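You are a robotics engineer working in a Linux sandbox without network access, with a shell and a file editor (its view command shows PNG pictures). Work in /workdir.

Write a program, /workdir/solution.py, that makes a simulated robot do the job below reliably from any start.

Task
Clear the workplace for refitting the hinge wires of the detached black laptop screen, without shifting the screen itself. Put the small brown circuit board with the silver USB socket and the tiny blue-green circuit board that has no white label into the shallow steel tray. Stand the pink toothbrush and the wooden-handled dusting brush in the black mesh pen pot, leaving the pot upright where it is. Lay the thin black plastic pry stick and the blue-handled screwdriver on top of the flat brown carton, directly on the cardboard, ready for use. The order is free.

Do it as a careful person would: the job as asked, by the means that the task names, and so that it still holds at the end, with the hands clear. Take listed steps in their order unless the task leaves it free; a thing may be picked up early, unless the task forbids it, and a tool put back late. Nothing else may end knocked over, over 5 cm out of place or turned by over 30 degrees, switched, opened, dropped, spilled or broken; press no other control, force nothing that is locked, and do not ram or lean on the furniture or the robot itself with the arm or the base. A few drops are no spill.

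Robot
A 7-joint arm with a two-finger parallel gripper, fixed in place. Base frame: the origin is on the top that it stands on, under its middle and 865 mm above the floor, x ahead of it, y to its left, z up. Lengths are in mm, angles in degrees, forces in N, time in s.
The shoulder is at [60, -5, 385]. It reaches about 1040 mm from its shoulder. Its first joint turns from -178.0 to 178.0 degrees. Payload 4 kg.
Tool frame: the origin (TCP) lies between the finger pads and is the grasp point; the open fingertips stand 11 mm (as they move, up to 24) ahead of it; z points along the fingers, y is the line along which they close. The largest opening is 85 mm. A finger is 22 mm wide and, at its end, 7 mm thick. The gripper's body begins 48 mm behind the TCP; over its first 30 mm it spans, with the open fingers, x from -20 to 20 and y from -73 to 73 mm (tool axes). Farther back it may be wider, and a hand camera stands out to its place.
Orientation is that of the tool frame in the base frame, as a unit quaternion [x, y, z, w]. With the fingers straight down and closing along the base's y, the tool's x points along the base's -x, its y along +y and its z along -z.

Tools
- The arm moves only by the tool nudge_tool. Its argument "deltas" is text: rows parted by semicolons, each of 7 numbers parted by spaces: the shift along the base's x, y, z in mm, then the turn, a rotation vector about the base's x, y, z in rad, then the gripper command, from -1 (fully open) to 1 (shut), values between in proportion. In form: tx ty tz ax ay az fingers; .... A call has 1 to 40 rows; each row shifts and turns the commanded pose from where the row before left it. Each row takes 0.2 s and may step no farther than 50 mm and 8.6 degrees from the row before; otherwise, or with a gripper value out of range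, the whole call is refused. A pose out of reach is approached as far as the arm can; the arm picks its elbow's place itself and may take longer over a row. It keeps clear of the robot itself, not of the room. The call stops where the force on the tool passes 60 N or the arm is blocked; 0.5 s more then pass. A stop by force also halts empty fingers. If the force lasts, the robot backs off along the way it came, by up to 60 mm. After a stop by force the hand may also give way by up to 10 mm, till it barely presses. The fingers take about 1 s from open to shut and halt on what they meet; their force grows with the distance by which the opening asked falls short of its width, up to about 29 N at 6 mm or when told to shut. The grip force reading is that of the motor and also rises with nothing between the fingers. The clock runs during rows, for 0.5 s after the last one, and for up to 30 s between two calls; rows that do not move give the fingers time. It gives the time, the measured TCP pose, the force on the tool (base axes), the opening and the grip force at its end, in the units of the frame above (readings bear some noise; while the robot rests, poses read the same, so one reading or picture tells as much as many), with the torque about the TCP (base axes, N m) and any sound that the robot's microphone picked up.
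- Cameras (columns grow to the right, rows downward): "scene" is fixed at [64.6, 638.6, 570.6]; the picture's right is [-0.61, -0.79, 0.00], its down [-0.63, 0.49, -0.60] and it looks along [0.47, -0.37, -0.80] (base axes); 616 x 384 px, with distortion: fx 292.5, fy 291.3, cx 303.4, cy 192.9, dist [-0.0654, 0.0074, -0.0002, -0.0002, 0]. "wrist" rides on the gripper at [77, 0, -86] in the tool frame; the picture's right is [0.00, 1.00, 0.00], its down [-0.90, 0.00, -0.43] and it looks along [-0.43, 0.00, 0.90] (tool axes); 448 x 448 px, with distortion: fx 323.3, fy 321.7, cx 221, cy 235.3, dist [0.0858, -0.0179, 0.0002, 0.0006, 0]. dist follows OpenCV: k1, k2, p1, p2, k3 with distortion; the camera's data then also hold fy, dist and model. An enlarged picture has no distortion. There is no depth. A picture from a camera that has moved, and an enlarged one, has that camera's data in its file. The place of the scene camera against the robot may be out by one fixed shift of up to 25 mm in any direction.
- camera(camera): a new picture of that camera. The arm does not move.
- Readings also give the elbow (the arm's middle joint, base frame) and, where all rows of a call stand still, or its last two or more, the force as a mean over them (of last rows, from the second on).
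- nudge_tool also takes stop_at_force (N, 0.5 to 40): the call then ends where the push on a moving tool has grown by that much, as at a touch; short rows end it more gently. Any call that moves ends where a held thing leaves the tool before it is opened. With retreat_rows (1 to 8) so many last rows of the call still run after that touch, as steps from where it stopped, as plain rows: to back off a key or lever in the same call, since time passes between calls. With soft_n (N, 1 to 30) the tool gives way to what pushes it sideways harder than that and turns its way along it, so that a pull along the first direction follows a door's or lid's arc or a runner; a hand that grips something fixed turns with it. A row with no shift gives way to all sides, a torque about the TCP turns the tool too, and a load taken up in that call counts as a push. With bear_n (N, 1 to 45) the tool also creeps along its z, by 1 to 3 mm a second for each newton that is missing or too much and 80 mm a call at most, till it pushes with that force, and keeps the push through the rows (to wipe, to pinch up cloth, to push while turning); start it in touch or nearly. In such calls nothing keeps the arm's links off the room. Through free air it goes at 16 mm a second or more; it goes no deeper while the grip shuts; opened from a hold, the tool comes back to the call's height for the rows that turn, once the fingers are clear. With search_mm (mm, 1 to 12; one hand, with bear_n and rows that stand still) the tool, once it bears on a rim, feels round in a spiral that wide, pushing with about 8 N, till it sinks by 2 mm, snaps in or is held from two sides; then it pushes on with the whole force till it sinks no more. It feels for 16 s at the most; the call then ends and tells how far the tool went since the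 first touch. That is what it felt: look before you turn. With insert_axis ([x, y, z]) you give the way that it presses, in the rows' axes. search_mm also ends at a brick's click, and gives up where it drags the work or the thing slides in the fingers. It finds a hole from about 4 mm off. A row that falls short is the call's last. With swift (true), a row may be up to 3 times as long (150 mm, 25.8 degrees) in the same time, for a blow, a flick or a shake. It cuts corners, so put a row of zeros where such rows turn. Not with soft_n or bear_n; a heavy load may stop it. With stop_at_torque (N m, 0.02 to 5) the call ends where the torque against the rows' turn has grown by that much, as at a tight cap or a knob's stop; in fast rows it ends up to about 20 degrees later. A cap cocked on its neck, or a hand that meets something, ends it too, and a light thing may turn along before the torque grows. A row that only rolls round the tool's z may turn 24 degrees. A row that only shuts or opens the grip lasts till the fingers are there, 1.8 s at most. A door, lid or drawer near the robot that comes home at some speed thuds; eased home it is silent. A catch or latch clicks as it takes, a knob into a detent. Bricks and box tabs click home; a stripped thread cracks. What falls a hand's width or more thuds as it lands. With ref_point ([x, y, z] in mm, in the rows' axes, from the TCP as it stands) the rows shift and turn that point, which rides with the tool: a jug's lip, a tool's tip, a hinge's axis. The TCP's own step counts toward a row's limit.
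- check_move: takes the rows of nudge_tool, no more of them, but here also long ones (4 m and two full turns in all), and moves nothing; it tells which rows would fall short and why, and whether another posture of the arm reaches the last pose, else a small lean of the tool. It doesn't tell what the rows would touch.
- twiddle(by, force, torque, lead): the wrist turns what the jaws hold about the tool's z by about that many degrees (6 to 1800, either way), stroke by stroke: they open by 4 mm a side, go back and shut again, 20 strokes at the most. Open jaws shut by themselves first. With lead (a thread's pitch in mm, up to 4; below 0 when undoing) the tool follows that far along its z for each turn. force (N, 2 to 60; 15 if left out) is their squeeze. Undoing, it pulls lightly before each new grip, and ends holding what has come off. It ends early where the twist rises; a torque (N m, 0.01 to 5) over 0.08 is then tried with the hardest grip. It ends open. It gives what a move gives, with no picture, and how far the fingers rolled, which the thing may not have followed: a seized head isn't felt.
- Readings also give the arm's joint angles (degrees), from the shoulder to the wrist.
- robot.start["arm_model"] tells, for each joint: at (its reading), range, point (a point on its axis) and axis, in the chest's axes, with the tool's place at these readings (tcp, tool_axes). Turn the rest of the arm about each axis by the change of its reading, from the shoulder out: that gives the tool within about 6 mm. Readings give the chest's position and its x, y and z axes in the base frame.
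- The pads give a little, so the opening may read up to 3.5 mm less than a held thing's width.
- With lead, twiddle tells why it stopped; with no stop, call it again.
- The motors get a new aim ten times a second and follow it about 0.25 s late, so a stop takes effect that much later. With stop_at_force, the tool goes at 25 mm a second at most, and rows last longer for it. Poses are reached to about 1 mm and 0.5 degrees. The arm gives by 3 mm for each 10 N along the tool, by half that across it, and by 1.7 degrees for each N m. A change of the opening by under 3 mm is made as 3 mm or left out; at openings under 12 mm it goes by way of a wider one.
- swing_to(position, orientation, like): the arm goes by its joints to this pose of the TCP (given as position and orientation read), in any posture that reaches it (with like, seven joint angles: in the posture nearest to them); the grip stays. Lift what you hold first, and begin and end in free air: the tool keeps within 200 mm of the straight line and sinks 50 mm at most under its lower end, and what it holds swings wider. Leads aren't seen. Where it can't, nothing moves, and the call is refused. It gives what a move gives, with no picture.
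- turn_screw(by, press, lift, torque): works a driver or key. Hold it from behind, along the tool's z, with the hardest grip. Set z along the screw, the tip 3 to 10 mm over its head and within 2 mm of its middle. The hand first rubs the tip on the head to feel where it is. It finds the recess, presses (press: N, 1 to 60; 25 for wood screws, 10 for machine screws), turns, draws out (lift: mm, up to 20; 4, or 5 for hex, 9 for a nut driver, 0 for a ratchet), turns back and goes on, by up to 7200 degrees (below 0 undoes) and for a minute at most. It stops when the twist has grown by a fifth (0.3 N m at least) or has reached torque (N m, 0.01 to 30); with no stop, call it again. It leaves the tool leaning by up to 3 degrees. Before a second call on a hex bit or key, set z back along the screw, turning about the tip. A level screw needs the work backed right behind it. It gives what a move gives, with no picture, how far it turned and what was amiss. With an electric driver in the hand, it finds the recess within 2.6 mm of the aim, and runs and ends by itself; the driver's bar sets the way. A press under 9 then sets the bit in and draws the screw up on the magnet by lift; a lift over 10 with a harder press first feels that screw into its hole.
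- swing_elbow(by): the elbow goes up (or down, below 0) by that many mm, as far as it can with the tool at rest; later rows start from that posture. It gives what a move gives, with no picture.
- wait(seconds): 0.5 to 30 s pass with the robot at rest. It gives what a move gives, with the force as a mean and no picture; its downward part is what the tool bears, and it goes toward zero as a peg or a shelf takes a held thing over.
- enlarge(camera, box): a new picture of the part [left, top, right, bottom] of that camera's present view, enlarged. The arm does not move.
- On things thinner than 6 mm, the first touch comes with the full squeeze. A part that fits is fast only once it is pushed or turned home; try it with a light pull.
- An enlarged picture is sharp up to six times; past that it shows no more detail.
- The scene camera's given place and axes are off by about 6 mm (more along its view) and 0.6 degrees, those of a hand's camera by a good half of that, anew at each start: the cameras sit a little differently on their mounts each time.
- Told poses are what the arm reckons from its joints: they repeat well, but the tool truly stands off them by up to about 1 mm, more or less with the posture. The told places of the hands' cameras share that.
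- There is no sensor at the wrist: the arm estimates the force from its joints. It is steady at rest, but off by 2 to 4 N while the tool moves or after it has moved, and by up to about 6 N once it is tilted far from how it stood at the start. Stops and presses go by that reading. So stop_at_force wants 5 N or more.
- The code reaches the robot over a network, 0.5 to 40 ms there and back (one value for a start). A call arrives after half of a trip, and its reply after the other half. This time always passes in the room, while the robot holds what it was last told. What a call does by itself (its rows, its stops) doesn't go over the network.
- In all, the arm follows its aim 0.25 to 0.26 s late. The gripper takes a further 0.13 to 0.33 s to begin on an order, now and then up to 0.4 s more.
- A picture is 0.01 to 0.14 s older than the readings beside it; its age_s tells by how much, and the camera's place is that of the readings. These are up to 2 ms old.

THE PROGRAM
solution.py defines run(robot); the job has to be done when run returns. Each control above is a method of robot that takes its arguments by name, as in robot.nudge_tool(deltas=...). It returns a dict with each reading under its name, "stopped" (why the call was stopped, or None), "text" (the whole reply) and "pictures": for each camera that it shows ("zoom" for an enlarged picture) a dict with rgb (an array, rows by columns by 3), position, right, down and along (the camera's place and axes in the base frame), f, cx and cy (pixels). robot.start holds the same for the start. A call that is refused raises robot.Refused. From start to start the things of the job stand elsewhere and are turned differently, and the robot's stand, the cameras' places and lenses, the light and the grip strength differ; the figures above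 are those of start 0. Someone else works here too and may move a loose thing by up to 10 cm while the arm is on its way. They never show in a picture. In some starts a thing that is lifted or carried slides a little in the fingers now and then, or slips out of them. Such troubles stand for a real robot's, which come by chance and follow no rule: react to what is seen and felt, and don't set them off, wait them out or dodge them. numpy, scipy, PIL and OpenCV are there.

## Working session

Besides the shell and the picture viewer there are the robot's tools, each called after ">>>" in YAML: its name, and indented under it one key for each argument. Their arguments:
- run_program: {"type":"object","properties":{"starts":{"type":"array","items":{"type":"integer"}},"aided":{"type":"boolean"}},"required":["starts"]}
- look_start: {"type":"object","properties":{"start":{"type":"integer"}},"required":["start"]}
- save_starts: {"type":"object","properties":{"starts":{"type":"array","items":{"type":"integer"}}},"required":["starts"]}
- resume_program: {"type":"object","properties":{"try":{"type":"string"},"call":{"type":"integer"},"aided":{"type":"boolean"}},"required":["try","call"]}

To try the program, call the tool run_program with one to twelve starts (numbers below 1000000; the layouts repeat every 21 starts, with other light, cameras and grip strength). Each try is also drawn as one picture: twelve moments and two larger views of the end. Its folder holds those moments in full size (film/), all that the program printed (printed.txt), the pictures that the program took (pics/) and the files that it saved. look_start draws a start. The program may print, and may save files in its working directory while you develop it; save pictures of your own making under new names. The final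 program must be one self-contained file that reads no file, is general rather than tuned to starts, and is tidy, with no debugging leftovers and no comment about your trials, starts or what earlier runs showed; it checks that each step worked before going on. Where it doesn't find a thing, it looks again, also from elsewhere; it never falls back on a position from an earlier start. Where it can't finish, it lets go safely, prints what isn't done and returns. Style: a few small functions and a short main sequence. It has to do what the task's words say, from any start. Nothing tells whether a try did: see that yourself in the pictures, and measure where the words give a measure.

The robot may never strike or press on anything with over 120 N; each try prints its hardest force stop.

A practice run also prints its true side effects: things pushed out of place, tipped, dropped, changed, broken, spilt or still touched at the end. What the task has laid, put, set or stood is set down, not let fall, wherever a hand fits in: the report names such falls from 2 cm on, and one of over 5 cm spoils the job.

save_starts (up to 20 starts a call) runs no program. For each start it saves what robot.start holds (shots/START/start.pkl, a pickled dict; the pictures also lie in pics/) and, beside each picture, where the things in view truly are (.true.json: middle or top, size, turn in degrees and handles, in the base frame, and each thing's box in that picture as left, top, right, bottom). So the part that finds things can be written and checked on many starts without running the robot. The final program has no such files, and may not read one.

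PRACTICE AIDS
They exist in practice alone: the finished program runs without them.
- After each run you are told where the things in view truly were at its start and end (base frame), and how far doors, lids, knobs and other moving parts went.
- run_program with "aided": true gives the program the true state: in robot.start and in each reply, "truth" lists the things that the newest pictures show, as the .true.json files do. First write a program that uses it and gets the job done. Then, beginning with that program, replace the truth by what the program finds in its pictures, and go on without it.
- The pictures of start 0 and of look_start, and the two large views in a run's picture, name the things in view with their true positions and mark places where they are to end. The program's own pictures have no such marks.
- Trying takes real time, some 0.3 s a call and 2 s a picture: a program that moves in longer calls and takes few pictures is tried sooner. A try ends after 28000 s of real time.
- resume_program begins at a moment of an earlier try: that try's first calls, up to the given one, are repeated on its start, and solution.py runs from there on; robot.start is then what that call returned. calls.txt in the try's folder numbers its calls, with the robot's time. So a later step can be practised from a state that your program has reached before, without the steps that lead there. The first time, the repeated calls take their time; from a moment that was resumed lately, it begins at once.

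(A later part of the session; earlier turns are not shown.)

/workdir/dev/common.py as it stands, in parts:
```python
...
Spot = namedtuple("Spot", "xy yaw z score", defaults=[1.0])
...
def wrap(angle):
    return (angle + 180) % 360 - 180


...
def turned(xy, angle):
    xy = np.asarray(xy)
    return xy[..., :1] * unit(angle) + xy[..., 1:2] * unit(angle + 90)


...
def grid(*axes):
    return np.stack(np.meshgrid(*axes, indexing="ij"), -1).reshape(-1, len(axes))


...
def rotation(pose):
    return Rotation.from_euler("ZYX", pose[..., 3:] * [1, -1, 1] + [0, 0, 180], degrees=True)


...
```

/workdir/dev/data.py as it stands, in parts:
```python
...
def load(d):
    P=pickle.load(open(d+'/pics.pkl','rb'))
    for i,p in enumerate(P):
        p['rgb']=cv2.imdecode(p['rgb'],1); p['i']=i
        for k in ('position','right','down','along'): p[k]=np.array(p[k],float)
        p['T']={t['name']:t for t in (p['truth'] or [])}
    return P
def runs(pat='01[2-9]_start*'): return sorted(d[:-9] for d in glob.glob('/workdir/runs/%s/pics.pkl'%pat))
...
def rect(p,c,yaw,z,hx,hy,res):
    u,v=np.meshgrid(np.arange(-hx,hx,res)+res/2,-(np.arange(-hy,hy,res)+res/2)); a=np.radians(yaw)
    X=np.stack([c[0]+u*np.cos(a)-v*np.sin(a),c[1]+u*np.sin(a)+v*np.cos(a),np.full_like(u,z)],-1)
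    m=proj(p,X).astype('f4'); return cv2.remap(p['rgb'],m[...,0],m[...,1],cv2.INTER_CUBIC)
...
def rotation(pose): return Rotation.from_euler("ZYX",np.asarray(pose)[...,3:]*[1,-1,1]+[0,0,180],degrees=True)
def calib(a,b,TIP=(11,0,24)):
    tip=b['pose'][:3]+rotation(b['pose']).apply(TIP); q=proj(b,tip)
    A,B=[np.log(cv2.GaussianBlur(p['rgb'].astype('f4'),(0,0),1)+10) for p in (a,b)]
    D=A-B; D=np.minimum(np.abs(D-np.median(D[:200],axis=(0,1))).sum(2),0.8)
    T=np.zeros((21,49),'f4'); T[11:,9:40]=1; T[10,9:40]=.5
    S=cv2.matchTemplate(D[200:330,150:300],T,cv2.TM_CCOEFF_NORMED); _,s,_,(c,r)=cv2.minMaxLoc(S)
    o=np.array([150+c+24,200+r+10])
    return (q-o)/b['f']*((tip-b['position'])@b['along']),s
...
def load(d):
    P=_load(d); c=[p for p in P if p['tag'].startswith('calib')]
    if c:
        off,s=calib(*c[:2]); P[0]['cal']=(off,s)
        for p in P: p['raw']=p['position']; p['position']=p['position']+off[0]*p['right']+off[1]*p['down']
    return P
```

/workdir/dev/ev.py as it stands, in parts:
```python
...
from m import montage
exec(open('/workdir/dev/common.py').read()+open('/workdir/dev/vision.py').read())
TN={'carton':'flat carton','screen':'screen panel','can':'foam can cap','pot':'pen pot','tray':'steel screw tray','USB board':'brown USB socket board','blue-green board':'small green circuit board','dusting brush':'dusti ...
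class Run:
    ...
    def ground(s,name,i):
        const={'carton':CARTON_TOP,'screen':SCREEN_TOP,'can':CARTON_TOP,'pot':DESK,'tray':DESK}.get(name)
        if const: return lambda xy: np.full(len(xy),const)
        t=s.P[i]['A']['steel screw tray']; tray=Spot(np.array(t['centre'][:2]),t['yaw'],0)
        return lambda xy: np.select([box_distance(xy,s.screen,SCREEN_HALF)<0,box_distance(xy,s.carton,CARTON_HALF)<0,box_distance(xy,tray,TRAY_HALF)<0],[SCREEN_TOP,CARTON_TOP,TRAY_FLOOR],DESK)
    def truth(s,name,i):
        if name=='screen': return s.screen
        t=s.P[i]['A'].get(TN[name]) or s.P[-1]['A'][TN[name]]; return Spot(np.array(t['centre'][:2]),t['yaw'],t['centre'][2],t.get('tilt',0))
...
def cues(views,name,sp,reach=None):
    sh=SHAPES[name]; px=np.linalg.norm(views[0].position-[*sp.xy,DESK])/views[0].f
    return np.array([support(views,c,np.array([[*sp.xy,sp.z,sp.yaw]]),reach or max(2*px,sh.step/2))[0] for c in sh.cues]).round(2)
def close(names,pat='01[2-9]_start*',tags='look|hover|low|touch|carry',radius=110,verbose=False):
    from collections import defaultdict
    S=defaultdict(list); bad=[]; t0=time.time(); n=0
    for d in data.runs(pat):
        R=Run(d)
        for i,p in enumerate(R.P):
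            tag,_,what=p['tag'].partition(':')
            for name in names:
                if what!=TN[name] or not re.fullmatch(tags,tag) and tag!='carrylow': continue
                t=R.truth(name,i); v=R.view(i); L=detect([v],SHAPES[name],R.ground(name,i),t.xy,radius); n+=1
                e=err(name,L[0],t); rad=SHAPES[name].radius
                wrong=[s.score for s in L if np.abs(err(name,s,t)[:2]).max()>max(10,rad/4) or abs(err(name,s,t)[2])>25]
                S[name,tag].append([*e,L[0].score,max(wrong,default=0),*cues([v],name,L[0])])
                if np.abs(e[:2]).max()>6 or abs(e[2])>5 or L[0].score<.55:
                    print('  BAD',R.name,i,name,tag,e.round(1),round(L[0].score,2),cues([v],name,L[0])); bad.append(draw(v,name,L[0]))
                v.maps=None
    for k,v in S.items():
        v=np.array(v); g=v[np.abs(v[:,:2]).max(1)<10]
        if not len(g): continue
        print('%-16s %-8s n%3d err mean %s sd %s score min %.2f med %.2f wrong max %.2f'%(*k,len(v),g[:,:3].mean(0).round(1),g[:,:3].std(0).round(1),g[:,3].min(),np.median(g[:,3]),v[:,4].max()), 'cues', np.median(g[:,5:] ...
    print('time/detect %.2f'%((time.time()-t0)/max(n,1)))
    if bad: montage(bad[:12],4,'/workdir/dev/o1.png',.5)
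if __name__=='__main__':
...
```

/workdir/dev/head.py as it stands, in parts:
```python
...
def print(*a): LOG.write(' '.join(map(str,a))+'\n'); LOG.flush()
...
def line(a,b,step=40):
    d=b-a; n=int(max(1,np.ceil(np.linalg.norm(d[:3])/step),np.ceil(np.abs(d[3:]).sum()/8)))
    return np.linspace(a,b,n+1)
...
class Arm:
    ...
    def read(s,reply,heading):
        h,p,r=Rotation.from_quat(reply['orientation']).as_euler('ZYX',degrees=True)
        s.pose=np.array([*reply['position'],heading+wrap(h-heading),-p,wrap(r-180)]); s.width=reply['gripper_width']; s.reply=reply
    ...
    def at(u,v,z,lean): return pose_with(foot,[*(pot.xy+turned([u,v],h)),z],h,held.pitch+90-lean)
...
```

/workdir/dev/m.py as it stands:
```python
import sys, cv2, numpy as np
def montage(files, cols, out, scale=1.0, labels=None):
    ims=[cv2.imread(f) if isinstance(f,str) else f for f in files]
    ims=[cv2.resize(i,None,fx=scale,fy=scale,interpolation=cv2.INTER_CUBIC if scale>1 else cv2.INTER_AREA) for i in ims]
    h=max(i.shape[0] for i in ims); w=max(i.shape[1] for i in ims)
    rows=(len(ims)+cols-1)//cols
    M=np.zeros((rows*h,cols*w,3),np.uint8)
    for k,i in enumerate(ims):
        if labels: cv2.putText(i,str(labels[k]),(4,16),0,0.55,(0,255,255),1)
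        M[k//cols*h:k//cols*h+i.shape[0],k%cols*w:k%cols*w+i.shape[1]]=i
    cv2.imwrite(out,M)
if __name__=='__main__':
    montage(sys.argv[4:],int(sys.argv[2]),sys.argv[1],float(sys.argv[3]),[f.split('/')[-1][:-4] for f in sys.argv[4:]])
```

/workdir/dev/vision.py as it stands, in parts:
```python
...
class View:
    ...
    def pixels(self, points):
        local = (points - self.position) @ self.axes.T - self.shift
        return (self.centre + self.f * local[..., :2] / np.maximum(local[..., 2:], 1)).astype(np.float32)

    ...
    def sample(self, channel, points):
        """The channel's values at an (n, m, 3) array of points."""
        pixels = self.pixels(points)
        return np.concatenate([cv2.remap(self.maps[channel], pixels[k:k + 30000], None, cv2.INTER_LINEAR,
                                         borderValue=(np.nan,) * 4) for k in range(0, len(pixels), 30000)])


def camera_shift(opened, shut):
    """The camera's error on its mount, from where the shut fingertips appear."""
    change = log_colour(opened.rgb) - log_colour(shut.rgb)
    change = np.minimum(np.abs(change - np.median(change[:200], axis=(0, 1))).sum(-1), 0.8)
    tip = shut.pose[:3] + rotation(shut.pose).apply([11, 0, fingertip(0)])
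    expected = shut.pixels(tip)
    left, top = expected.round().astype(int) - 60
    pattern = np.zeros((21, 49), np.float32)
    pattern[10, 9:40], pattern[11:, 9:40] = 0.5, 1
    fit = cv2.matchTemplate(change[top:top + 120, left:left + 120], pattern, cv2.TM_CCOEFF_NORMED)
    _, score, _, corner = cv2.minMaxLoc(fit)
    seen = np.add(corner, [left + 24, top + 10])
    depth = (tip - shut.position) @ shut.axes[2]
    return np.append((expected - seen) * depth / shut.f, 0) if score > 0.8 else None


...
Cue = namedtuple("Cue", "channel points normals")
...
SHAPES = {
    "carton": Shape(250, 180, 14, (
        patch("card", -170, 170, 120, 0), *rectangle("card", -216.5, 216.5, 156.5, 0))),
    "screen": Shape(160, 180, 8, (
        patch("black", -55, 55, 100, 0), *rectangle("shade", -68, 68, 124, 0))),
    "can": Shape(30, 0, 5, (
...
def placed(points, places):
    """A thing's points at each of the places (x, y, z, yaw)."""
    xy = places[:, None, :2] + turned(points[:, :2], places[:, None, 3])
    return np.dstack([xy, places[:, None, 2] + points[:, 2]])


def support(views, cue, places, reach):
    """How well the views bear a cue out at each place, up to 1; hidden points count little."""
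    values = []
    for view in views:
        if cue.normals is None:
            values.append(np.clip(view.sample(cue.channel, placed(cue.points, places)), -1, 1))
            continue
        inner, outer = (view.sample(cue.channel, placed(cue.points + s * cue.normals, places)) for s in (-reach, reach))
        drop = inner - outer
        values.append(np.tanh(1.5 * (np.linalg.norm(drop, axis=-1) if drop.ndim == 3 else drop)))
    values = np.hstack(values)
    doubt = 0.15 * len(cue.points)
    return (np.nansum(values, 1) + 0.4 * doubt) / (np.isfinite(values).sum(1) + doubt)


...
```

```bash
cd /workdir; python3 - <<'E'
s=open('dev/vision.py').read()
a=s.index('def support('); 
s=s[:a]+'''def support(views, cue, places, reach, gain=1.5):
    """How well the views bear a cue out at each place, up to 1; hidden points count little."""
    values = []
    for view in views:
        if cue.normals is None:
            values.append(np.clip(view.sample(cue.channel, placed(cue.points, places)), -1, 1))
            continue
        inner, outer = (view.sample(cue.channel, placed(cue.points + s * cue.normals, places)) for s in (-reach, reach))
        drop = inner - outer
        values.append(np.tanh(gain * (np.linalg.norm(drop, axis=-1) if drop.ndim == 3 else drop)))
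    values = np.hstack(values)
    doubt = 0.25 * np.isnan(values).sum(1) / len(views)
    return (np.nansum(values, 1) + 0.4 * doubt) / (np.isfinite(values).sum(1) + doubt)


def rate(views, shape, places, reach, gain=1.5):
    values = np.array([support(views, cue, places, reach, gain) for cue in shape.cues])
    return 0.7 * values.mean(0) + 0.3 * values.min(0)


def guesses(views, shape, ground, centre, radius, reach):
    """A dozen distinct rough places, sought wherever the colour of the first cue shows."""
    middle = shape.cues[0].points.mean(0)
    span = np.arange(-radius - abs(middle[0]), radius + abs(middle[0]), shape.step)
    xy = centre + grid(span, span)
    seeds = np.c_[xy, ground(xy), np.zeros(len(xy))]
    colour = support(views, Cue(shape.cues[0].channel, middle[None] * [0, 0, 1], None), seeds, 0)
    seeds = seeds[np.argsort(-colour)[:min(8000, (colour > 0.41).sum() + 1)]]
    yaws = np.arange(0, shape.symmetry or 1, np.degrees(1.5 * shape.step / shape.radius))
    places = np.vstack([seeds + [*-turned(middle[:2], yaw), 0, yaw] for yaw in yaws])
    places[:, 2], total = ground(places[:, :2]), np.zeros(len(places))
    for cue in shape.cues[1:] + shape.cues[:1]:
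        total += support(views, cue, places, reach)
        keep = np.argsort(-total)[:max(len(total) // 4, 3000)]
        places, total = places[keep], total[keep]
    kept = []
    while len(places) and len(kept) < 12:
        kept.append(places[0])
        apart = np.linalg.norm(places[:, :2] - places[0, :2], axis=1) > max(2.5 * shape.step, shape.radius / 4)
        places = places[apart | (abs(wrap(places[:, 3] - places[0, 3])) > 30)]
    return np.array(kept)


def refine(views, shape, places, pixel):
    """Climbs from each place to where the shape's edges are sharpest."""
    moves = grid([0, -1, 1], [0, -1, 1], [0], [0, -1, 1] if shape.symmetry else [0]) * [1, 1, 0, 80 / shape.radius]
    for step in shape.step * np.repeat([1, 0.5, 0.25, 0.1], 3):
        tries = places[:, None] + step * moves
        tries[..., :2] = places[:, None, :2] + turned(step * moves[:, :2], places[:, None, 3])
        scores = rate(views, shape, tries.reshape(-1, 4), max(step, 1.2 * pixel), 0.5).reshape(len(places), -1)
        places = tries[np.arange(len(places)), scores.argmax(1)]
    return places


def detect(views, shape, ground, centre, radius):
    """The likeliest spots of a shape near a point, best first. ground(xy) gives the height that it lies at."""
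    pixel = min((view.position[2] - ground(centre[None])[0]) / view.f for view in views)
    places = refine(views, shape, guesses(views, shape, ground, centre, radius, max(shape.step, 1.5 * pixel)), pixel)
    scores = rate(views, shape, places, max(2 * pixel, shape.step / 2))
    return [Spot(places[k, :2], wrap(places[k, 3]), places[k, 2], scores[k]) for k in np.argsort(-scores)]

'''
open('dev/vision.py','w').write(s)
E
sed -i 's/px=np.linalg.norm(views\[0\].position-\[\*sp.xy,DESK\])/px=(views[0].position[2]-sp.z)/' dev/ev.py; python3 dev/ev.py '.' | cut -c1-200
```

```text
  BAD 0 14 tray carry [ 16.9 -10.8 -89.9] 0.38 [0.19 0.4  0.83 0.31 0.58]
  BAD 0 15 tray carrylow [ 15.8 -11.3 -89.6] 0.47 [0.29 0.5  0.77 0.58 0.59]
  BAD 0 23 tray carry [  7.8 134.5  51.4] 0.4 [0.52 0.3  0.58 0.28 0.61]
  BAD 0 24 tray carrylow [ 22.2 -28.5 -20.7] 0.38 [0.25 0.51 0.38 0.47 0.6 ]
  BAD 0 27 dusting brush look [ 7.4 -1.5 -0.4] 0.9 [1.   1.   1.   0.8  0.98 0.95 0.92 0.88]
  BAD 0 28 dusting brush hover [7.8 0.4 0.2] 0.91 [1.   1.   1.   0.8  0.98 0.97 0.94 0.93]
  BAD 0 29 dusting brush low [ 7.4  0.  -0.8] 0.89 [1.   1.   1.   0.8  0.97 0.85 0.96 0.86]
  BAD 0 30 dusting brush touch [ 6.8 -0.7 -0.8] 0.86 [1.   1.   1.   0.73 0.98 0.86 0.94 0.84]
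  BAD 0 43 pot look [1.  3.7 0. ] 0.49 [0.72 0.05 0.98 0.99]
  BAD 0 44 carton look [-106.6  -59.3  -89.7] 0.68 [0.72 0.62 0.78]
  BAD 0 50 carton carry [0.8 0.4 0.7] 0.54 [0.76 0.63 0.4 ]
  BAD 0 51 carton carrylow [-113.     1.2   -4.8] 0.5 [0.63 0.6  0.4 ]
  BAD 0 53 carton look [-106.6  -59.7  -89.7] 0.68 [0.72 0.62 0.78]
  BAD 0 59 carton carry [-103.5   -1.2    1.2] 0.55 [0.8  0.63 0.4 ]
  BAD 0 60 carton carrylow [-93.1   2.5  18.5] 0.5 [0.8  0.41 0.4 ]
  BAD 2 14 tray carry [-112.   -39.8  -44.8] 0.38 [0.3  0.36 0.3  0.46 0.62]
  BAD 2 15 tray carrylow [ 53.6   0.1 -16.7] 0.46 [0.52 0.4  0.55 0.4  0.54]
  BAD 2 30 tray carrylow [-2.4 -6.8 -1.4] 0.57 [0.68 0.42 0.64 0.6  0.8 ]
  BAD 2 34 dusting brush hover [ 6.9  1.  -0.8] 0.86 [1.   0.97 1.   0.7  0.95 0.96 0.95 0.93]
  BAD 2 35 dusting brush low [ 7.   1.  -0.9] 0.77 [1.   0.96 1.   0.49 0.86 0.94 0.92 0.92]
  BAD 2 36 dusting brush touch [ 6.6  0.5 -1.3] 0.79 [1.   0.99 1.   0.61 0.66 0.79 0.94 0.92]
  BAD 2 40 pot look [35.2 83.9  0. ] 0.45 [0.8  0.42 0.49 0.32]
  BAD 22 15 tray carrylow [16.5 13.4 89.7] 0.4 [0.33 0.29 0.63 0.53 0.49]
  BAD 22 31 tray carrylow [-18.8  -3.1   0.9] 0.3 [0.13 0.58 0.21 0.65 0.29]
  BAD 22 35 dusting brush hover [ 6.8  0.2 -0.6] 0.9 [1.   1.   1.   0.79 0.96 0.97 0.95 0.92]
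  BAD 22 36 dusting brush low [ 6.4 -0.3 -0.4] 0.82 [1.   0.99 1.   0.6  0.9  0.96 0.96 0.93]
  BAD 22 37 dusting brush touch [ 6.   1.5 -0.8] 0.92 [1.   1.   1.   0.91 0.98 0.96 0.89 0.85]
  BAD 22 51 carton look [-111.6  -59.6   89.9] 0.67 [0.67 0.62 0.78]
  BAD 22 57 carton carry [4.3 0.6 1.3] 0.54 [0.76 0.63 0.4 ]
  BAD 22 58 carton carrylow [-93.1 -90.   37. ] 0.5 [0.63 0.46 0.47]
  BAD 22 60 carton look [-171.4   -0.2    0.1] 0.69 [0.72 0.8  0.63]
  BAD 22 66 carton carry [-103.4   -1.8   -0.6] 0.55 [0.8  0.66 0.4 ]
  BAD 22 67 carton carrylow [-88.1  -0.2  12. ] 0.51 [0.76 0.53 0.4 ]
  BAD 24 14 tray carry [ 17.  -10.3  89.9] 0.51 [0.62 0.31 0.78 0.55 0.69]
  BAD 24 15 tray carrylow [ 17.2 -10.   88. ] 0.58 [0.67 0.47 0.75 0.6  0.66]
  BAD 24 30 tray carry [-2.8  0.5 -0.8] 0.41 [0.13 0.66 0.62 0.57 0.69]
  BAD 24 31 tray carrylow [  2.3  97.  -85.6] 0.34 [0.37 0.22 0.54 0.22 0.62]
  BAD 24 34 dusting brush look [ 8.4 -0.8 -0.5] 0.81 [1.   1.   1.   0.61 0.98 0.94 0.89 0.8 ]
  BAD 24 35 dusting brush hover [ 9.   0.6 -0.7] 0.87 [1.   0.98 1.   0.78 0.98 0.96 0.81 0.76]
  BAD 24 36 dusting brush low [ 8.2  1.  -0.9] 0.81 [1.   0.97 1.   0.82 0.98 0.84 0.67 0.71]
  BAD 24 37 dusting brush touch [ 7.4  1.  -0.7] 0.69 [1.   1.   1.   0.65 0.98 0.83 0.39 0.71]
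  BAD 24 41 pot look [ 18.9 140.1   0. ] 0.46 [0.52 0.86 0.23 0.6 ]
  BAD 24 42 pot look [ 48.2 105.4   0. ] 0.47 [0.83 0.14 0.97 0.51]
  BAD 24 50 pot look [ 48.3 104.8   0. ] 0.44 [0.87 0.08 0.97 0.49]
  BAD 24 51 carton look [-108.1  -57.8   89.9] 0.65 [0.72 0.55 0.78]
  BAD 24 52 pry stick look [-116.9   35.3   89.3] 0.64 [0.97 0.98 0.67 0.95 0.47 0.82 0.58 0.95 0.38]
  BAD 24 57 carton carry [-145.3   -1.9    1. ] 0.54 [0.76 0.63 0.4 ]
  BAD 24 58 carton carrylow [-126.1    2.4   -1.6] 0.5 [0.63 0.6  0.4 ]
  BAD 24 60 carton look [-108.1  -57.5  -89.7] 0.65 [0.72 0.55 0.78]
  BAD 24 64 screwdriver touch [-6.7 -0.4  0.5] 0.72 [1.   0.9  0.4  1.   0.96]
  BAD 24 66 carton carry [-117.7  -60.   -88.8] 0.56 [0.76 0.4  0.71]
  BAD 24 67 carton carrylow [-34.9   0.3  -0.1] 0.54 [0.75 0.63 0.4 ]
  BAD 25 14 tray carry [ 52.8 -12.4 -86.9] 0.42 [0.39 0.43 0.48 0.45 0.41]
  BAD 25 15 tray carrylow [ 32.9  -5.9 -73.5] 0.51 [0.57 0.48 0.59 0.45 0.56]
  BAD 25 34 dusting brush look [ 6.6 -0.9 -0.1] 0.93 [0.95 1.   1.   0.88 0.97 0.96 0.94 0.9 ]
  BAD 25 35 dusting brush hover [ 7.2  0.1 -1.1] 0.86 [1.   1.   1.   0.73 0.85 0.82 0.96 0.9 ]
  BAD 25 36 dusting brush low [ 7.2  0.3 -0.3] 0.83 [1.   1.   1.   0.6  0.98 0.95 0.94 0.92]
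  BAD 25 37 dusting brush touch [ 7.2  0.6 -0.7] 0.76 [1.   1.   1.   0.46 0.95 0.95 0.9  0.89]
  BAD 25 41 pot look [ 17.1 135.4   0. ] 0.47 [0.52 0.87 0.29 0.53]
  BAD 25 42 pot look [ 18.8 135.4   0. ] 0.46 [0.56 0.9  0.26 0.46]
  BAD 25 50 pot look [ 14.1 142.8   0. ] 0.46 [0.31 0.54 0.41 0.82]
  BAD 25 51 carton look [-109.5  -57.5   89.9] 0.67 [0.76 0.59 0.78]
  BAD 25 57 carton carry [6.5 0.6 0.2] 0.54 [0.76 0.63 0.4 ]
  BAD 25 58 carton carrylow [  0.  141.4  38.3] 0.48 [0.76 0.4  0.4 ]
  BAD 25 60 carton look [-108.1  -57.7   89.9] 0.65 [0.69 0.59 0.78]
  BAD 25 66 carton carry [-161.2  -60.4  -90. ] 0.56 [0.76 0.4  0.71]
  BAD 25 67 carton carrylow [-64.2  -2.4  -0.5] 0.53 [0.76 0.6  0.4 ]
  BAD 26 14 tray carry [94.4  8.1  0.4] 0.44 [0.32 0.4  0.68 0.4  0.67]
  BAD 26 15 tray carrylow [12.9  8.4 71. ] 0.53 [0.76 0.58 0.47 0.42 0.63]
  BAD 26 23 tray carry [-2.5 -6.6  0.1] 0.64 [0.8  0.58 0.61 0.69 0.64]
  BAD 26 24 tray carrylow [ 30.2 100.1 -32.7] 0.36 [0.45 0.48 0.4  0.28 0.4 ]
  BAD 26 28 dusting brush hover [ 7.6  0.1 -0.9] 0.82 [1.   1.   1.   0.63 0.81 0.94 0.96 0.94]
  BAD 26 29 dusting brush low [ 7.6  0.1 -1.3] 0.74 [1.   1.   1.   0.49 0.73 0.75 0.91 0.93]
  BAD 26 30 dusting brush touch [ 8.   0.4 -0.9] 0.75 [1.   1.   1.   0.49 0.7  0.88 0.87 0.93]
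  BAD 26 34 pot look [ 15.6 133.7   0. ] 0.58 [0.63 0.78 0.4  0.82]
  BAD 26 35 pot look [ 15.2 134.7   0. ] 0.54 [0.61 0.75 0.39 0.67]
  BAD 26 43 pot look [ 13.  136.4   0. ] 0.52 [0.62 0.69 0.32 0.81]
  BAD 26 44 carton look [-110.2  -62.    89.9] 0.68 [0.72 0.62 0.76]
  BAD 26 50 carton carry [-11.4  -1.3   0.4] 0.54 [0.76 0.63 0.4 ]
  BAD 26 51 carton carrylow [-108.4   -2.    -0.7] 0.49 [0.62 0.56 0.4 ]
  BAD 26 53 carton look [-110.5  -61.6   89.8] 0.67 [0.72 0.6  0.76]
  BAD 26 59 carton carry [-9.9 -3.6 -0.2] 0.55 [0.8  0.66 0.4 ]
  BAD 26 60 carton carrylow [-43.8  11.8  10.1] 0.5 [0.76 0.47 0.4 ]
  BAD 27 15 tray carrylow [42.6  4.1  3.7] 0.53 [0.57 0.5  0.6  0.53 0.55]
  BAD 27 23 tray carry [ 16.2  13.  -80.1] 0.45 [0.68 0.4  0.37 0.58 0.43]
  BAD 27 26 tray look [ 3.7  0.2 -1.9] 0.51 [0.73 0.77 0.23 0.72 0.68]
  BAD 27 32 tray carry [ 2.6 -6.7 11.9] 0.55 [0.63 0.5  0.47 0.62 0.72]
  BAD 27 33 tray carrylow [-18.6  -6.9  89. ] 0.48 [0.63 0.65 0.4  0.42 0.44]
  BAD 27 34 tray look [ 4.2 -1.1 -1.9] 0.52 [0.65 0.81 0.27 0.73 0.68]
  BAD 27 36 dusting brush look [ 6.2 -1.1  0.1] 0.91 [0.96 1.   1.   0.86 0.95 0.91 0.9  0.88]
  BAD 27 37 dusting brush hover [ 7.7  0.5 -0.3] 0.9 [1.   0.99 1.   0.8  0.94 0.97 0.96 0.86]
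  BAD 27 38 dusting brush low [8.7 0.5 0.1] 0.82 [1.   0.96 1.   0.6  0.91 0.96 0.94 0.92]
  BAD 27 39 dusting brush touch [ 7.4 -0.1 -0.3] 0.86 [1.   0.99 1.   0.73 0.81 0.96 0.94 0.9 ]
  BAD 27 43 pot look [0.  2.5 0. ] 0.55 [0.36 0.29 0.99 0.99]
  BAD 27 44 pot look [ 12.9 141.6   0. ] 0.56 [0.51 0.5  0.51 0.8 ]
  BAD 27 52 pot look [ 14.  141.6   0. ] 0.57 [0.54 0.51 0.48 0.9 ]
  BAD 27 53 carton look [-106.8  -61.4  -89. ] 0.67 [0.72 0.6  0.78]
  BAD 27 61 carton look [-167.6   -1.3    0.2] 0.68 [0.69 0.77 0.63]
  BAD 27 67 carton carry [4.9 1.8 1.4] 0.54 [0.8 0.6 0.4]
  BAD 27 68 carton carrylow [-112.1   -0.2   -1.1] 0.52 [0.7 0.6 0.4]
  BAD 27 69 pry stick look [-56.6  41.4  -0.7] 0.5 [0.38 1.   0.35 1.   0.43 1.   0.39 0.97 0.23]
  BAD 27 70 carton look [-167.6   -2.7    0.7] 0.68 [0.69 0.8  0.63]
  BAD 27 76 carton carry [-10.8  -0.9   0.2] 0.55 [0.8  0.66 0.4 ]
  BAD 27 77 carton carrylow [-90.2  -0.2   9.8] 0.52 [0.76 0.56 0.4 ]
  BAD 28 14 tray carry [ 3.9  9.3 -0.4] 0.71 [0.93 0.71 0.69 0.61 0.86]
  BAD 28 15 tray carrylow [ 22.2  -9.1 -86.4] 0.74 [0.86 0.85 0.78 0.66 0.72]
  BAD 28 23 tray carry [-46.4   6.2 -79.5] 0.35 [0.28 0.39 0.4  0.42 0.4 ]
  BAD 28 24 tray carrylow [-19.5  10.8 -87.5] 0.47 [0.4  0.67 0.41 0.55 0.5 ]
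  BAD 28 27 dusting brush look [ 8.8 -1.9 -0.3] 0.81 [0.99 1.   1.   0.6  0.98 0.9  0.91 0.8 ]
  BAD 28 28 dusting brush hover [ 8.8  0.4 -0.3] 0.83 [1.   0.97 1.   0.76 0.98 0.74 0.74 0.77]
  BAD 28 29 dusting brush low [ 7.6  0.8 -0.7] 0.73 [1.   0.99 1.   0.81 0.98 0.72 0.48 0.68]
  BAD 28 30 dusting brush touch [ 6.8 -0.1  0.3] 0.65 [1.   1.   1.   0.39 0.98 0.69 0.35 0.81]
  BAD 28 34 pot look [1.7 4.8 0. ] 0.5 [0.28 0.3  0.91 0.92]
  BAD 28 43 pot look [1.3 5.4 0. ] 0.52 [0.75 0.18 0.97 0.78]
  BAD 28 44 carton look [-106.   -56.9  -89.4] 0.66 [0.72 0.59 0.78]
  BAD 28 50 carton carry [-59.9  -0.1   0.4] 0.54 [0.76 0.63 0.4 ]
  BAD 28 51 carton carrylow [  6.4  71.9 -88. ] 0.48 [0.76 0.4  0.4 ]
  BAD 28 53 carton look [-106.   -56.4  -89.4] 0.65 [0.67 0.59 0.76]
  BAD 28 57 screwdriver touch [-6.1 -1.7 -0.3] 0.7 [1.   0.86 0.41 1.   0.88]
  BAD 28 59 carton carry [-36.8 -57.8 -89.2] 0.57 [0.76 0.44 0.69]
  BAD 28 60 carton carrylow [-134.4    0.2    1.3] 0.52 [0.71 0.6  0.4 ]
  BAD 29 14 tray carry [-1.8 -4.4  6.3] 0.62 [0.61 0.56 0.75 0.61 0.74]
  BAD 29 23 tray carry [-16.7  11.5 -89.1] 0.65 [0.53 0.67 0.87 0.64 0.81]
  BAD 29 24 tray carrylow [-17.   11.8 -88.5] 0.68 [0.55 0.78 0.85 0.73 0.79]
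  BAD 29 28 dusting brush hover [ 7.8 -0.5 -0.7] 0.91 [1.   1.   1.   0.94 0.9  0.84 0.95 0.87]
  BAD 29 29 dusting brush low [ 7.4  0.  -0.7] 0.89 [1.   0.97 1.   0.8  0.96 0.93 0.96 0.82]
  BAD 29 30 dusting brush touch [7.2 0.3 0.7] 0.87 [1.   1.   1.   0.74 0.97 0.87 0.92 0.93]
  BAD 29 35 pot look [ 14.8 141.4   0. ] 0.48 [0.49 0.52 0.37 0.7 ]
  BAD 29 43 pot look [ 21.2 134.    0. ] 0.49 [0.66 0.91 0.31 0.42]
  BAD 29 44 carton look [-108.3  -63.3  -89.7] 0.65 [0.69 0.59 0.78]
  BAD 29 48 carton look [-168.4   -2.3    0.1] 0.67 [0.69 0.75 0.63]
  BAD 29 52 carton look [-168.4   -2.6    0.1] 0.67 [0.69 0.76 0.63]
  BAD 29 56 carton look [-108.3  -63.1   89.9] 0.65 [0.69 0.59 0.78]
  BAD 29 60 carton look [-108.5  -62.3   89.8] 0.66 [0.72 0.59 0.78]
  BAD 29 64 carton look [-169.2   -2.8    0.1] 0.68 [0.69 0.76 0.64]
  BAD 30 15 tray carrylow [ 6.2  4.  -0.4] 0.65 [0.53 0.59 0.68 0.92 0.8 ]
  BAD 30 23 tray carry [-46.7 -24.1  12.6] 0.44 [0.46 0.4  0.51 0.4  0.54]
  BAD 30 24 tray carrylow [-28.6 -23.7   6.2] 0.48 [0.67 0.4  0.51 0.4  0.59]
  BAD 30 25 tray look [-0.3 -1.  -0.4] 0.5 [0.65 0.25 0.49 0.71 0.93]
  BAD 30 27 dusting brush look [ 8.7 -0.9 -0.6] 0.82 [0.99 1.   1.   0.61 0.98 0.97 0.93 0.82]
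  BAD 30 28 dusting brush hover [ 7.8  0.5 -0.9] 0.8 [1.   1.   1.   0.81 0.98 0.72 0.64 0.8 ]
  BAD 30 29 dusting brush low [ 6.6  1.1 -0.9] 0.71 [1.   1.   1.   0.8  0.98 0.87 0.38 0.76]
  BAD 30 34 pot look [24.2 81.2  0. ] 0.5 [0.9  0.67 0.54 0.27]
  BAD 30 35 pot look [ 17.2 142.7   0. ] 0.53 [0.56 0.76 0.43 0.52]
  BAD 30 43 pot look [ 21.2 141.    0. ] 0.45 [0.67 0.89 0.15 0.58]
  BAD 30 44 carton look [-108.   -53.7   89.6] 0.63 [0.75 0.52 0.76]
  BAD 30 48 carton look [-108.   -53.7   90. ] 0.62 [0.71 0.52 0.76]
  BAD 30 52 carton look [-109.   -53.8   89.1] 0.62 [0.69 0.52 0.76]
  BAD 30 53 pry stick look [  8.7 -91.4   0.7] 0.76 [0.74 1.   0.99 0.88 0.99 0.87 1.   0.87 0.49]
  BAD 30 56 carton look [-108.   -53.7   89.6] 0.63 [0.73 0.52 0.76]
  BAD 30 62 carton carry [-48.8 -56.1 -88.7] 0.57 [0.76 0.43 0.72]
  BAD 30 63 carton carrylow [-88.1  -1.3  -3.7] 0.53 [0.76 0.6  0.4 ]
  BAD 31 15 tray carrylow [16.   5.7 73.7] 0.5 [0.65 0.55 0.43 0.45 0.61]
  BAD 31 24 tray carrylow [-21.3  11.2  89.2] 0.25 [0.06 0.33 0.47 0.54 0.22]
  BAD 31 25 tray look [ 0.3  3.1 -0.1] 0.55 [0.58 0.42 0.47 0.68 0.87]
  BAD 31 27 dusting brush look [ 8.3 -1.5 -0.8] 0.84 [1.   1.   1.   0.67 0.98 0.93 0.91 0.84]
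  BAD 31 28 dusting brush hover [ 9.2  0.2 -1.4] 0.87 [1.   0.95 1.   0.83 0.99 0.88 0.97 0.75]
  BAD 31 29 dusting brush low [ 7.4  0.3 -0.4] 0.81 [1.   0.97 1.   0.96 0.98 0.99 0.56 0.87]
  BAD 31 30 dusting brush touch [ 6.8  0.5 -1. ] 0.69 [1.   1.   1.   0.64 0.98 0.86 0.37 0.74]
  BAD 31 43 pot look [0.1 3.4 0. ] 0.54 [0.86 0.15 0.8  1.  ]
  BAD 31 44 carton look [-110.1  -56.1   89.9] 0.65 [0.62 0.62 0.76]
  BAD 31 50 carton carry [-87.7 -60.7  90. ] 0.55 [0.76 0.4  0.69]
  BAD 31 51 carton carrylow [ 1.1 -0.3  0.7] 0.5 [0.63 0.6  0.4 ]
  BAD 31 53 carton look [-110.1  -56.1   89.9] 0.64 [0.62 0.6  0.76]
  BAD 31 59 carton carry [-20.9  -0.2   0.8] 0.53 [0.68 0.66 0.4 ]
  BAD 31 60 carton carrylow [-37.4   9.2   7.1] 0.5 [0.67 0.55 0.4 ]
  BAD 32 14 tray carry [-4.2 -5.   0.8] 0.54 [0.37 0.62 0.69 0.65 0.7 ]
  BAD 32 15 tray carrylow [49.6 19.5 10.1] 0.48 [0.58 0.4  0.59 0.4  0.59]
  BAD 32 24 tray carrylow [-4.1 -9.3 -1. ] 0.58 [0.58 0.78 0.82 0.4  0.73]
  BAD 32 27 dusting brush look [ 6.8 -0.3 -0.7] 0.88 [0.98 1.   1.   0.77 0.98 0.93 0.92 0.83]
  BAD 32 28 dusting brush hover [ 8.4  1.  -1. ] 0.91 [1.   0.98 1.   0.9  0.99 0.97 0.97 0.82]
  BAD 32 29 dusting brush low [ 7.2  0.9 -1.1] 0.88 [1.   0.99 1.   0.97 1.   0.91 0.78 0.77]
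  BAD 32 30 dusting brush touch [ 7.6  1.4 -1.3] 0.82 [1.   1.   1.   0.68 0.99 0.86 0.8  0.74]
  BAD 32 34 pot look [60.7 11.8  0. ] 0.45 [0.69 0.36 0.36 0.54]
  BAD 32 35 pot look [38.2 73.1  0. ] 0.44 [0.74 0.47 0.62 0.25]
  BAD 32 43 pot look [ 20.4 138.9   0. ] 0.49 [0.51 0.9  0.33 0.46]
  BAD 32 44 carton look [-109.6  -58.4   89.9] 0.58 [0.67 0.49 0.7 ]
  BAD 32 50 carton carry [-78.9  -3.4   2. ] 0.54 [0.76 0.63 0.4 ]
  BAD 32 51 carton carrylow [-122.     0.1   -0.9] 0.49 [0.63 0.56 0.4 ]
  BAD 32 53 carton look [-109.5  -58.4   89.7] 0.58 [0.69 0.49 0.67]
  BAD 32 59 carton carry [-33.  -61.7  89.9] 0.56 [0.76 0.4  0.71]
  BAD 32 60 carton carrylow [-70.7  -2.2  -0.7] 0.54 [0.76 0.63 0.4 ]
can              look     n 12 err mean [ 2.5 -1.4  0. ] sd [1.8 1.9 0. ] score min 0.62 med 0.70 wrong max 0.40 cues [0.99 0.55]
tray             look     n 53 err mean [-0.9  0.4 -0.1] sd [2.4 2.4 1. ] score min 0.50 med 0.68 wrong max 0.53 cues [0.87 0.61 0.59 0.83 0.89]
USB board        look     n 12 err mean [0.5 0.4 0.1] sd [1.5 1.4 0.5] score min 0.89 med 0.90 wrong max 0.77 cues [0.98 1.   1.   1.   0.75 1.   1.  ]
USB board        hover    n 12 err mean [ 0.5 -0.1 -0.3] sd [1.4 1.7 0.9] score min 0.84 med 0.90 wrong max 0.76 cues [0.96 1.   1.   0.98 0.76 1.   1.  ]
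USB board        low      n 12 err mean [ 0.5 -0.1 -0.2] sd [1.2 1.5 1.5] score min 0.77 med 0.90 wrong max 0.78 cues [0.95 0.96 1.   0.96 0.77 1.   1.  ]
USB board        touch    n 12 err mean [ 0.5 -0.2 -0.2] sd [1.5 1.6 1.1] score min 0.73 med 0.89 wrong max 0.80 cues [0.88 0.94 1.   0.96 0.82 1.   0.99]
tray             carry    n 25 err mean [-0.9 -1.7  1. ] sd [3.3 4.1 3.4] score min 0.41 med 0.63 wrong max 0.68 cues [0.66 0.59 0.69 0.74 0.72]
tray             carrylow n 24 err mean [-0.8 -2.9  0.1] sd [3.7 4.7 1.7] score min 0.57 med 0.61 wrong max 0.74 cues [0.58 0.71 0.68 0.6  0.73]
blue-green board look     n 17 err mean [-0.5  0.   0.1] sd [1.8 1.3 0.7] score min 0.78 med 0.91 wrong max 0.62 cues [0.92 0.87 0.89 1.   1.  ]
blue-green board hover    n 17 err mean [-0.6 -0.2  0.1] sd [2.3 0.4 0.5] score min 0.77 med 0.88 wrong max 0.64 cues [0.83 0.85 0.86 1.   1.  ]
blue-green board low      n 17 err mean [-0.3 -0.2 -0.1] sd [2.3 0.4 0.8] score min 0.70 med 0.84 wrong max 0.62 cues [0.77 0.86 0.81 1.   1.  ]
blue-green board touch    n 17 err mean [-0.4 -0.1 -0. ] sd [2.4 0.4 0.8] score min 0.57 med 0.83 wrong max 0.65 cues [0.74 0.83 0.76 1.   1.  ]
pot              look     n 47 err mean [0.1 3.3 0. ] sd [1.1 1.  0. ] score min 0.49 med 0.64 wrong max 0.58 cues [0.91 0.38 0.98 0.99]
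dusting brush    look     n 12 err mean [ 6.8 -0.9 -0.4] sd [1.4 0.6 0.3] score min 0.81 med 0.90 wrong max 0.56 cues [0.99 1.   1.   0.8  0.98 0.94 0.92 0.88]
dusting brush    hover    n 12 err mean [ 7.9  0.4 -0.7] sd [0.8 0.4 0.4] score min 0.80 med 0.87 wrong max 0.59 cues [1.   1.   1.   0.8  0.97 0.95 0.95 0.86]
dusting brush    low      n 12 err mean [ 7.4  0.5 -0.7] sd [0.6 0.5 0.4] score min 0.71 med 0.81 wrong max 0.57 cues [1.   0.99 1.   0.8  0.98 0.92 0.92 0.86]
dusting brush    touch    n 12 err mean [ 7.   0.5 -0.7] sd [0.6 0.6 0.6] score min 0.65 med 0.77 wrong max 0.58 cues [1.   1.   1.   0.64 0.98 0.86 0.88 0.84]
toothbrush       look     n 12 err mean [-0.5 -1.5 -0.4] sd [0.8 0.9 0.2] score min 0.85 med 0.86 wrong max 0.43 cues [1.   1.   0.94 0.72 0.9  1.  ]
toothbrush       hover    n 12 err mean [ 0.4 -0.2 -0.5] sd [1.4 0.6 0.2] score min 0.83 med 0.88 wrong max 0.45 cues [1.   1.   0.94 0.77 0.91 1.  ]
toothbrush       low      n 12 err mean [ 1.6 -0.1 -0.4] sd [1.6 0.6 0.3] score min 0.79 med 0.87 wrong max 0.47 cues [0.98 1.   0.96 0.76 0.91 0.88]
toothbrush       touch    n 12 err mean [ 1.3 -0.2 -0.5] sd [1.3 0.6 0.3] score min 0.66 med 0.70 wrong max 0.49 cues [0.98 1.   0.4  0.76 0.91 0.88]
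pry stick        look     n 25 err mean [ 0.4 -0.1  0. ] sd [1.4 1.6 0.3] score min 0.88 med 0.97 wrong max 0.76 cues [1.   1.   0.99 0.99 0.99 0.99 0.99 1.   0.94]
pry stick        hover    n 10 err mean [ 2.1 -0.3  0.1] sd [1.6 0.6 0.4] score min 0.84 med 0.91 wrong max 0.74 cues [1.   1.   0.99 0.99 0.98 0.99 0.96 0.99 0.78]
pry stick        low      n 10 err mean [ 1.7 -0.1  0.1] sd [1.7 0.5 0.3] score min 0.81 med 0.91 wrong max 0.76 cues [1.   1.   0.99 0.99 0.98 1.   0.97 0.99 0.77]
pry stick        touch    n 10 err mean [2.2 0.5 0.3] sd [2.2 1.3 0.4] score min 0.69 med 0.85 wrong max 0.74 cues [1.   1.   0.98 0.99 0.77 0.99 0.96 0.99 0.75]
carton           carry    n 19 err mean [ 1.3 -0.   0.7] sd [5.9 1.8 0.6] score min 0.54 med 0.54 wrong max 0.57 cues [0.76 0.63 0.4 ]
carton           carrylow n 19 err mean [ 1.1 -0.3  0.7] sd [0. 0. 0.] score min 0.50 med 0.50 wrong max 0.54 cues [0.63 0.6  0.4 ]
screwdriver      look     n 23 err mean [-0.6 -0.  -0.1] sd [1.1 2.  0.3] score min 0.76 med 0.89 wrong max 0.57 cues [1.   0.9  0.79 1.   0.97]
screwdriver      hover    n 10 err mean [-2.  -0.2 -0.3] sd [1.7 0.5 0.3] score min 0.74 med 0.75 wrong max 0.63 cues [1.   0.91 0.47 1.   0.99]
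screwdriver      low      n 10 err mean [-2.5 -0.3 -0.1] sd [2.6 1.3 0.5] score min 0.71 med 0.74 wrong max 0.62 cues [1.   0.91 0.45 1.   0.98]
screwdriver      touch    n 10 err mean [-3.1 -0.3 -0.2] sd [2.3 0.8 0.6] score min 0.70 med 0.72 wrong max 0.60 cues [1.   0.9  0.45 1.   0.88]
time/detect 0.14
```

```bash
cd /workdir; sed -i "s/print('  BAD',R.name/len(bad)<8 and print('  BAD',R.name/" dev/ev.py; cat > /tmp/c.py <<'E'
import sys; sys.path.insert(0,'/workdir/dev')
from ev import *
np.set_printoptions(suppress=True,linewidth=200)
for d in data.runs():
    R=Run(d); E=[];C=[]
    for i,p in enumerate(R.P):
        v=R.V[i]; C.append(rotation(v.pose).inv().apply(v.position-v.pose[:3]))
        for name in ('USB board','blue-green board'):
            if re.fullmatch('(hover|low|touch):'+TN[name],p['tag']):
                t=R.truth(name,i); v=R.view(i); s=detect([v],SHAPES[name],R.ground(name,i),t.xy,20)[0]
                a,b=v.pixels(np.array([[*s.xy,s.z+1],[*t.xy,s.z+1]])); dep=(np.r_[t.xy,s.z]-v.position)@v.axes[2]; E.append((a-b)*dep/v.f)
    c=[i for i,p in enumerate(R.P) if p['tag']=='calib1'][0]
    print(R.name,'shift',R.shift[:2].round(1),'resid',np.mean(E,0).round(1),np.std(E,0).round(1),'cam',np.mean(C,0).round(1),np.std(C,0).round(2),C[c].round(1))
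E
python3 /tmp/c.py
```

```text
0 shift [0.8 2.9] resid [-0.7 -1.6] [0.3 0.3] cam [ 77.1  -0.3 -85.4] [0.41 0.29 0.24] [ 77.2  -0.5 -85.5]
2 shift [-1.   0.7] resid [ 0.4 -2. ] [0.5 0.3] cam [ 76.1  -0.2 -85.6] [0.24 0.28 0.25] [ 75.9  -0.2 -85.8]
22 shift [-1.1  0.8] resid [ 0.1 -2.1] [0.5 0.5] cam [ 77.    0.3 -85.5] [0.26 0.31 0.18] [ 77.3   0.1 -85.3]
24 shift [ 2.  -0.6] resid [-0.2 -2.8] [0.2 0.4] cam [ 76.9  -0.3 -85.6] [0.33 0.19 0.18] [ 76.8  -0.5 -85.6]
25 shift [2.7 5.2] resid [-0.1 -2. ] [0.4 0.5] cam [ 78.3   0.5 -84.7] [0.31 0.21 0.19] [ 78.6   0.5 -84.7]
26 shift [ 0.3 -0.1] resid [ 0.5 -2.7] [0.3 0.6] cam [ 76.4  -0.4 -85.7] [0.27 0.25 0.26] [ 76.1  -0.4 -85.5]
27 shift [1.1 1.4] resid [ 0.5 -2.2] [0.4 0.4] cam [ 76.6   0.4 -85.6] [0.27 0.2  0.19] [ 76.6   0.4 -85.7]
28 shift [ 1.4 -1.4] resid [ 0.2 -0.2] [0.2 0.6] cam [ 77.1  -0.1 -85.4] [0.34 0.34 0.2 ] [ 77.2  -0.1 -85.3]
29 shift [2.3 4.7] resid [ 0.2 -1.2] [0.5 0.2] cam [ 78.5  -0.1 -84.7] [0.29 0.28 0.24] [ 78.6  -0.3 -84.4]
30 shift [ 7.6 -4.3] resid [-0.2 -1.8] [0.2 0.4] cam [ 76.9  -0.3 -85.6] [0.33 0.25 0.17] [ 77.1  -0.3 -85.7]
31 shift [ 1.6 -3.2] resid [ 0.6 -2.2] [0.5 0.3] cam [ 76.2   0.1 -85.7] [0.23 0.34 0.26] [ 76.1   0.3 -85.7]
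32 shift [-0.6 -4.4] resid [-0.1 -1.9] [0.3 0.5] cam [ 76.2  -0.  -85.7] [0.23 0.33 0.3 ] [ 76.   -0.1 -85.9]
```

```bash
cd /workdir; sed -i 's/apply(\[11, 0, fingertip(0)\])/apply([9.3, 0, 23.1])/' dev/vision.py; sed -i 's/TIP=(11,0,24)/TIP=(9.3,0,23.1)/' dev/data.py; cat > dev/avg.py <<'E'
import sys; sys.path.insert(0,'/workdir/dev')
from data import *; import re
D=[load(d) for d in runs()]
def avg(name,tag,z,hx,hy,res,first=True,tick=10):
    A=[]
    for P in D:
        for p in P:
            if re.match(tag,p['tag']) and name in p['T']:
                t=p['T'][name]; A.append(rect(p,t['centre'],t['yaw'],z,hx,hy,res).astype('f4'))
                if first: break
    A=np.array(A); w=(A.sum(-1,keepdims=True)>0); im=((A*w).sum(0)/np.maximum(w.sum(0),1))[...,::-1]; im=(255*(np.clip(im/255,0,1))**.75).astype('u1').copy()
    for x in range(-int(hx)//tick*tick,int(hx),tick):
        c=int((x+hx)/res); cv2.line(im,(c,0),(c,6),(0,255,255)); cv2.line(im,(c,im.shape[0]//2-2),(c,im.shape[0]//2+2),(0,255,255))
        if x%(2*tick)==0: cv2.putText(im,str(x),(c-8,17),0,.35,(0,255,255))
    for y in range(-int(hy)//tick*tick,int(hy),tick):
        r=int((hy-y)/res); cv2.line(im,(0,r),(6,r),(0,255,255)); cv2.putText(im,str(y),(8,r+4),0,.35,(0,255,255))
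    return im
L=[avg('dusting brush','look:dust',-58,112,36,.3),avg('pink toothbrush','look:pink',-61,112,16,.3),avg('small cross screwdriver','look:small cross',-117,112,14,.3),avg('steel screw tray','look:steel',-116,56,44,.3),avg('pen pot','look:pen',-26,56,50,.3)]
R=avg('flat carton','survey|look:flat',-66,260,200,.7,False,20)
W=max(i.shape[1] for i in L); pad=lambda i,h,w: np.pad(i,((0,h-i.shape[0]),(0,w-i.shape[1]),(0,0)))
h=L[4].shape[0]; left=np.vstack([pad(i,i.shape[0],W+2) for i in L[:3]]+[pad(np.hstack([pad(i,h,i.shape[1]) for i in L[3:]]),h,W+2)])
cv2.imwrite('/workdir/dev/o1.png',np.hstack([left,pad(R,left.shape[0],R.shape[1])]))
E
python3 dev/avg.py
```

```text
(no output)
```

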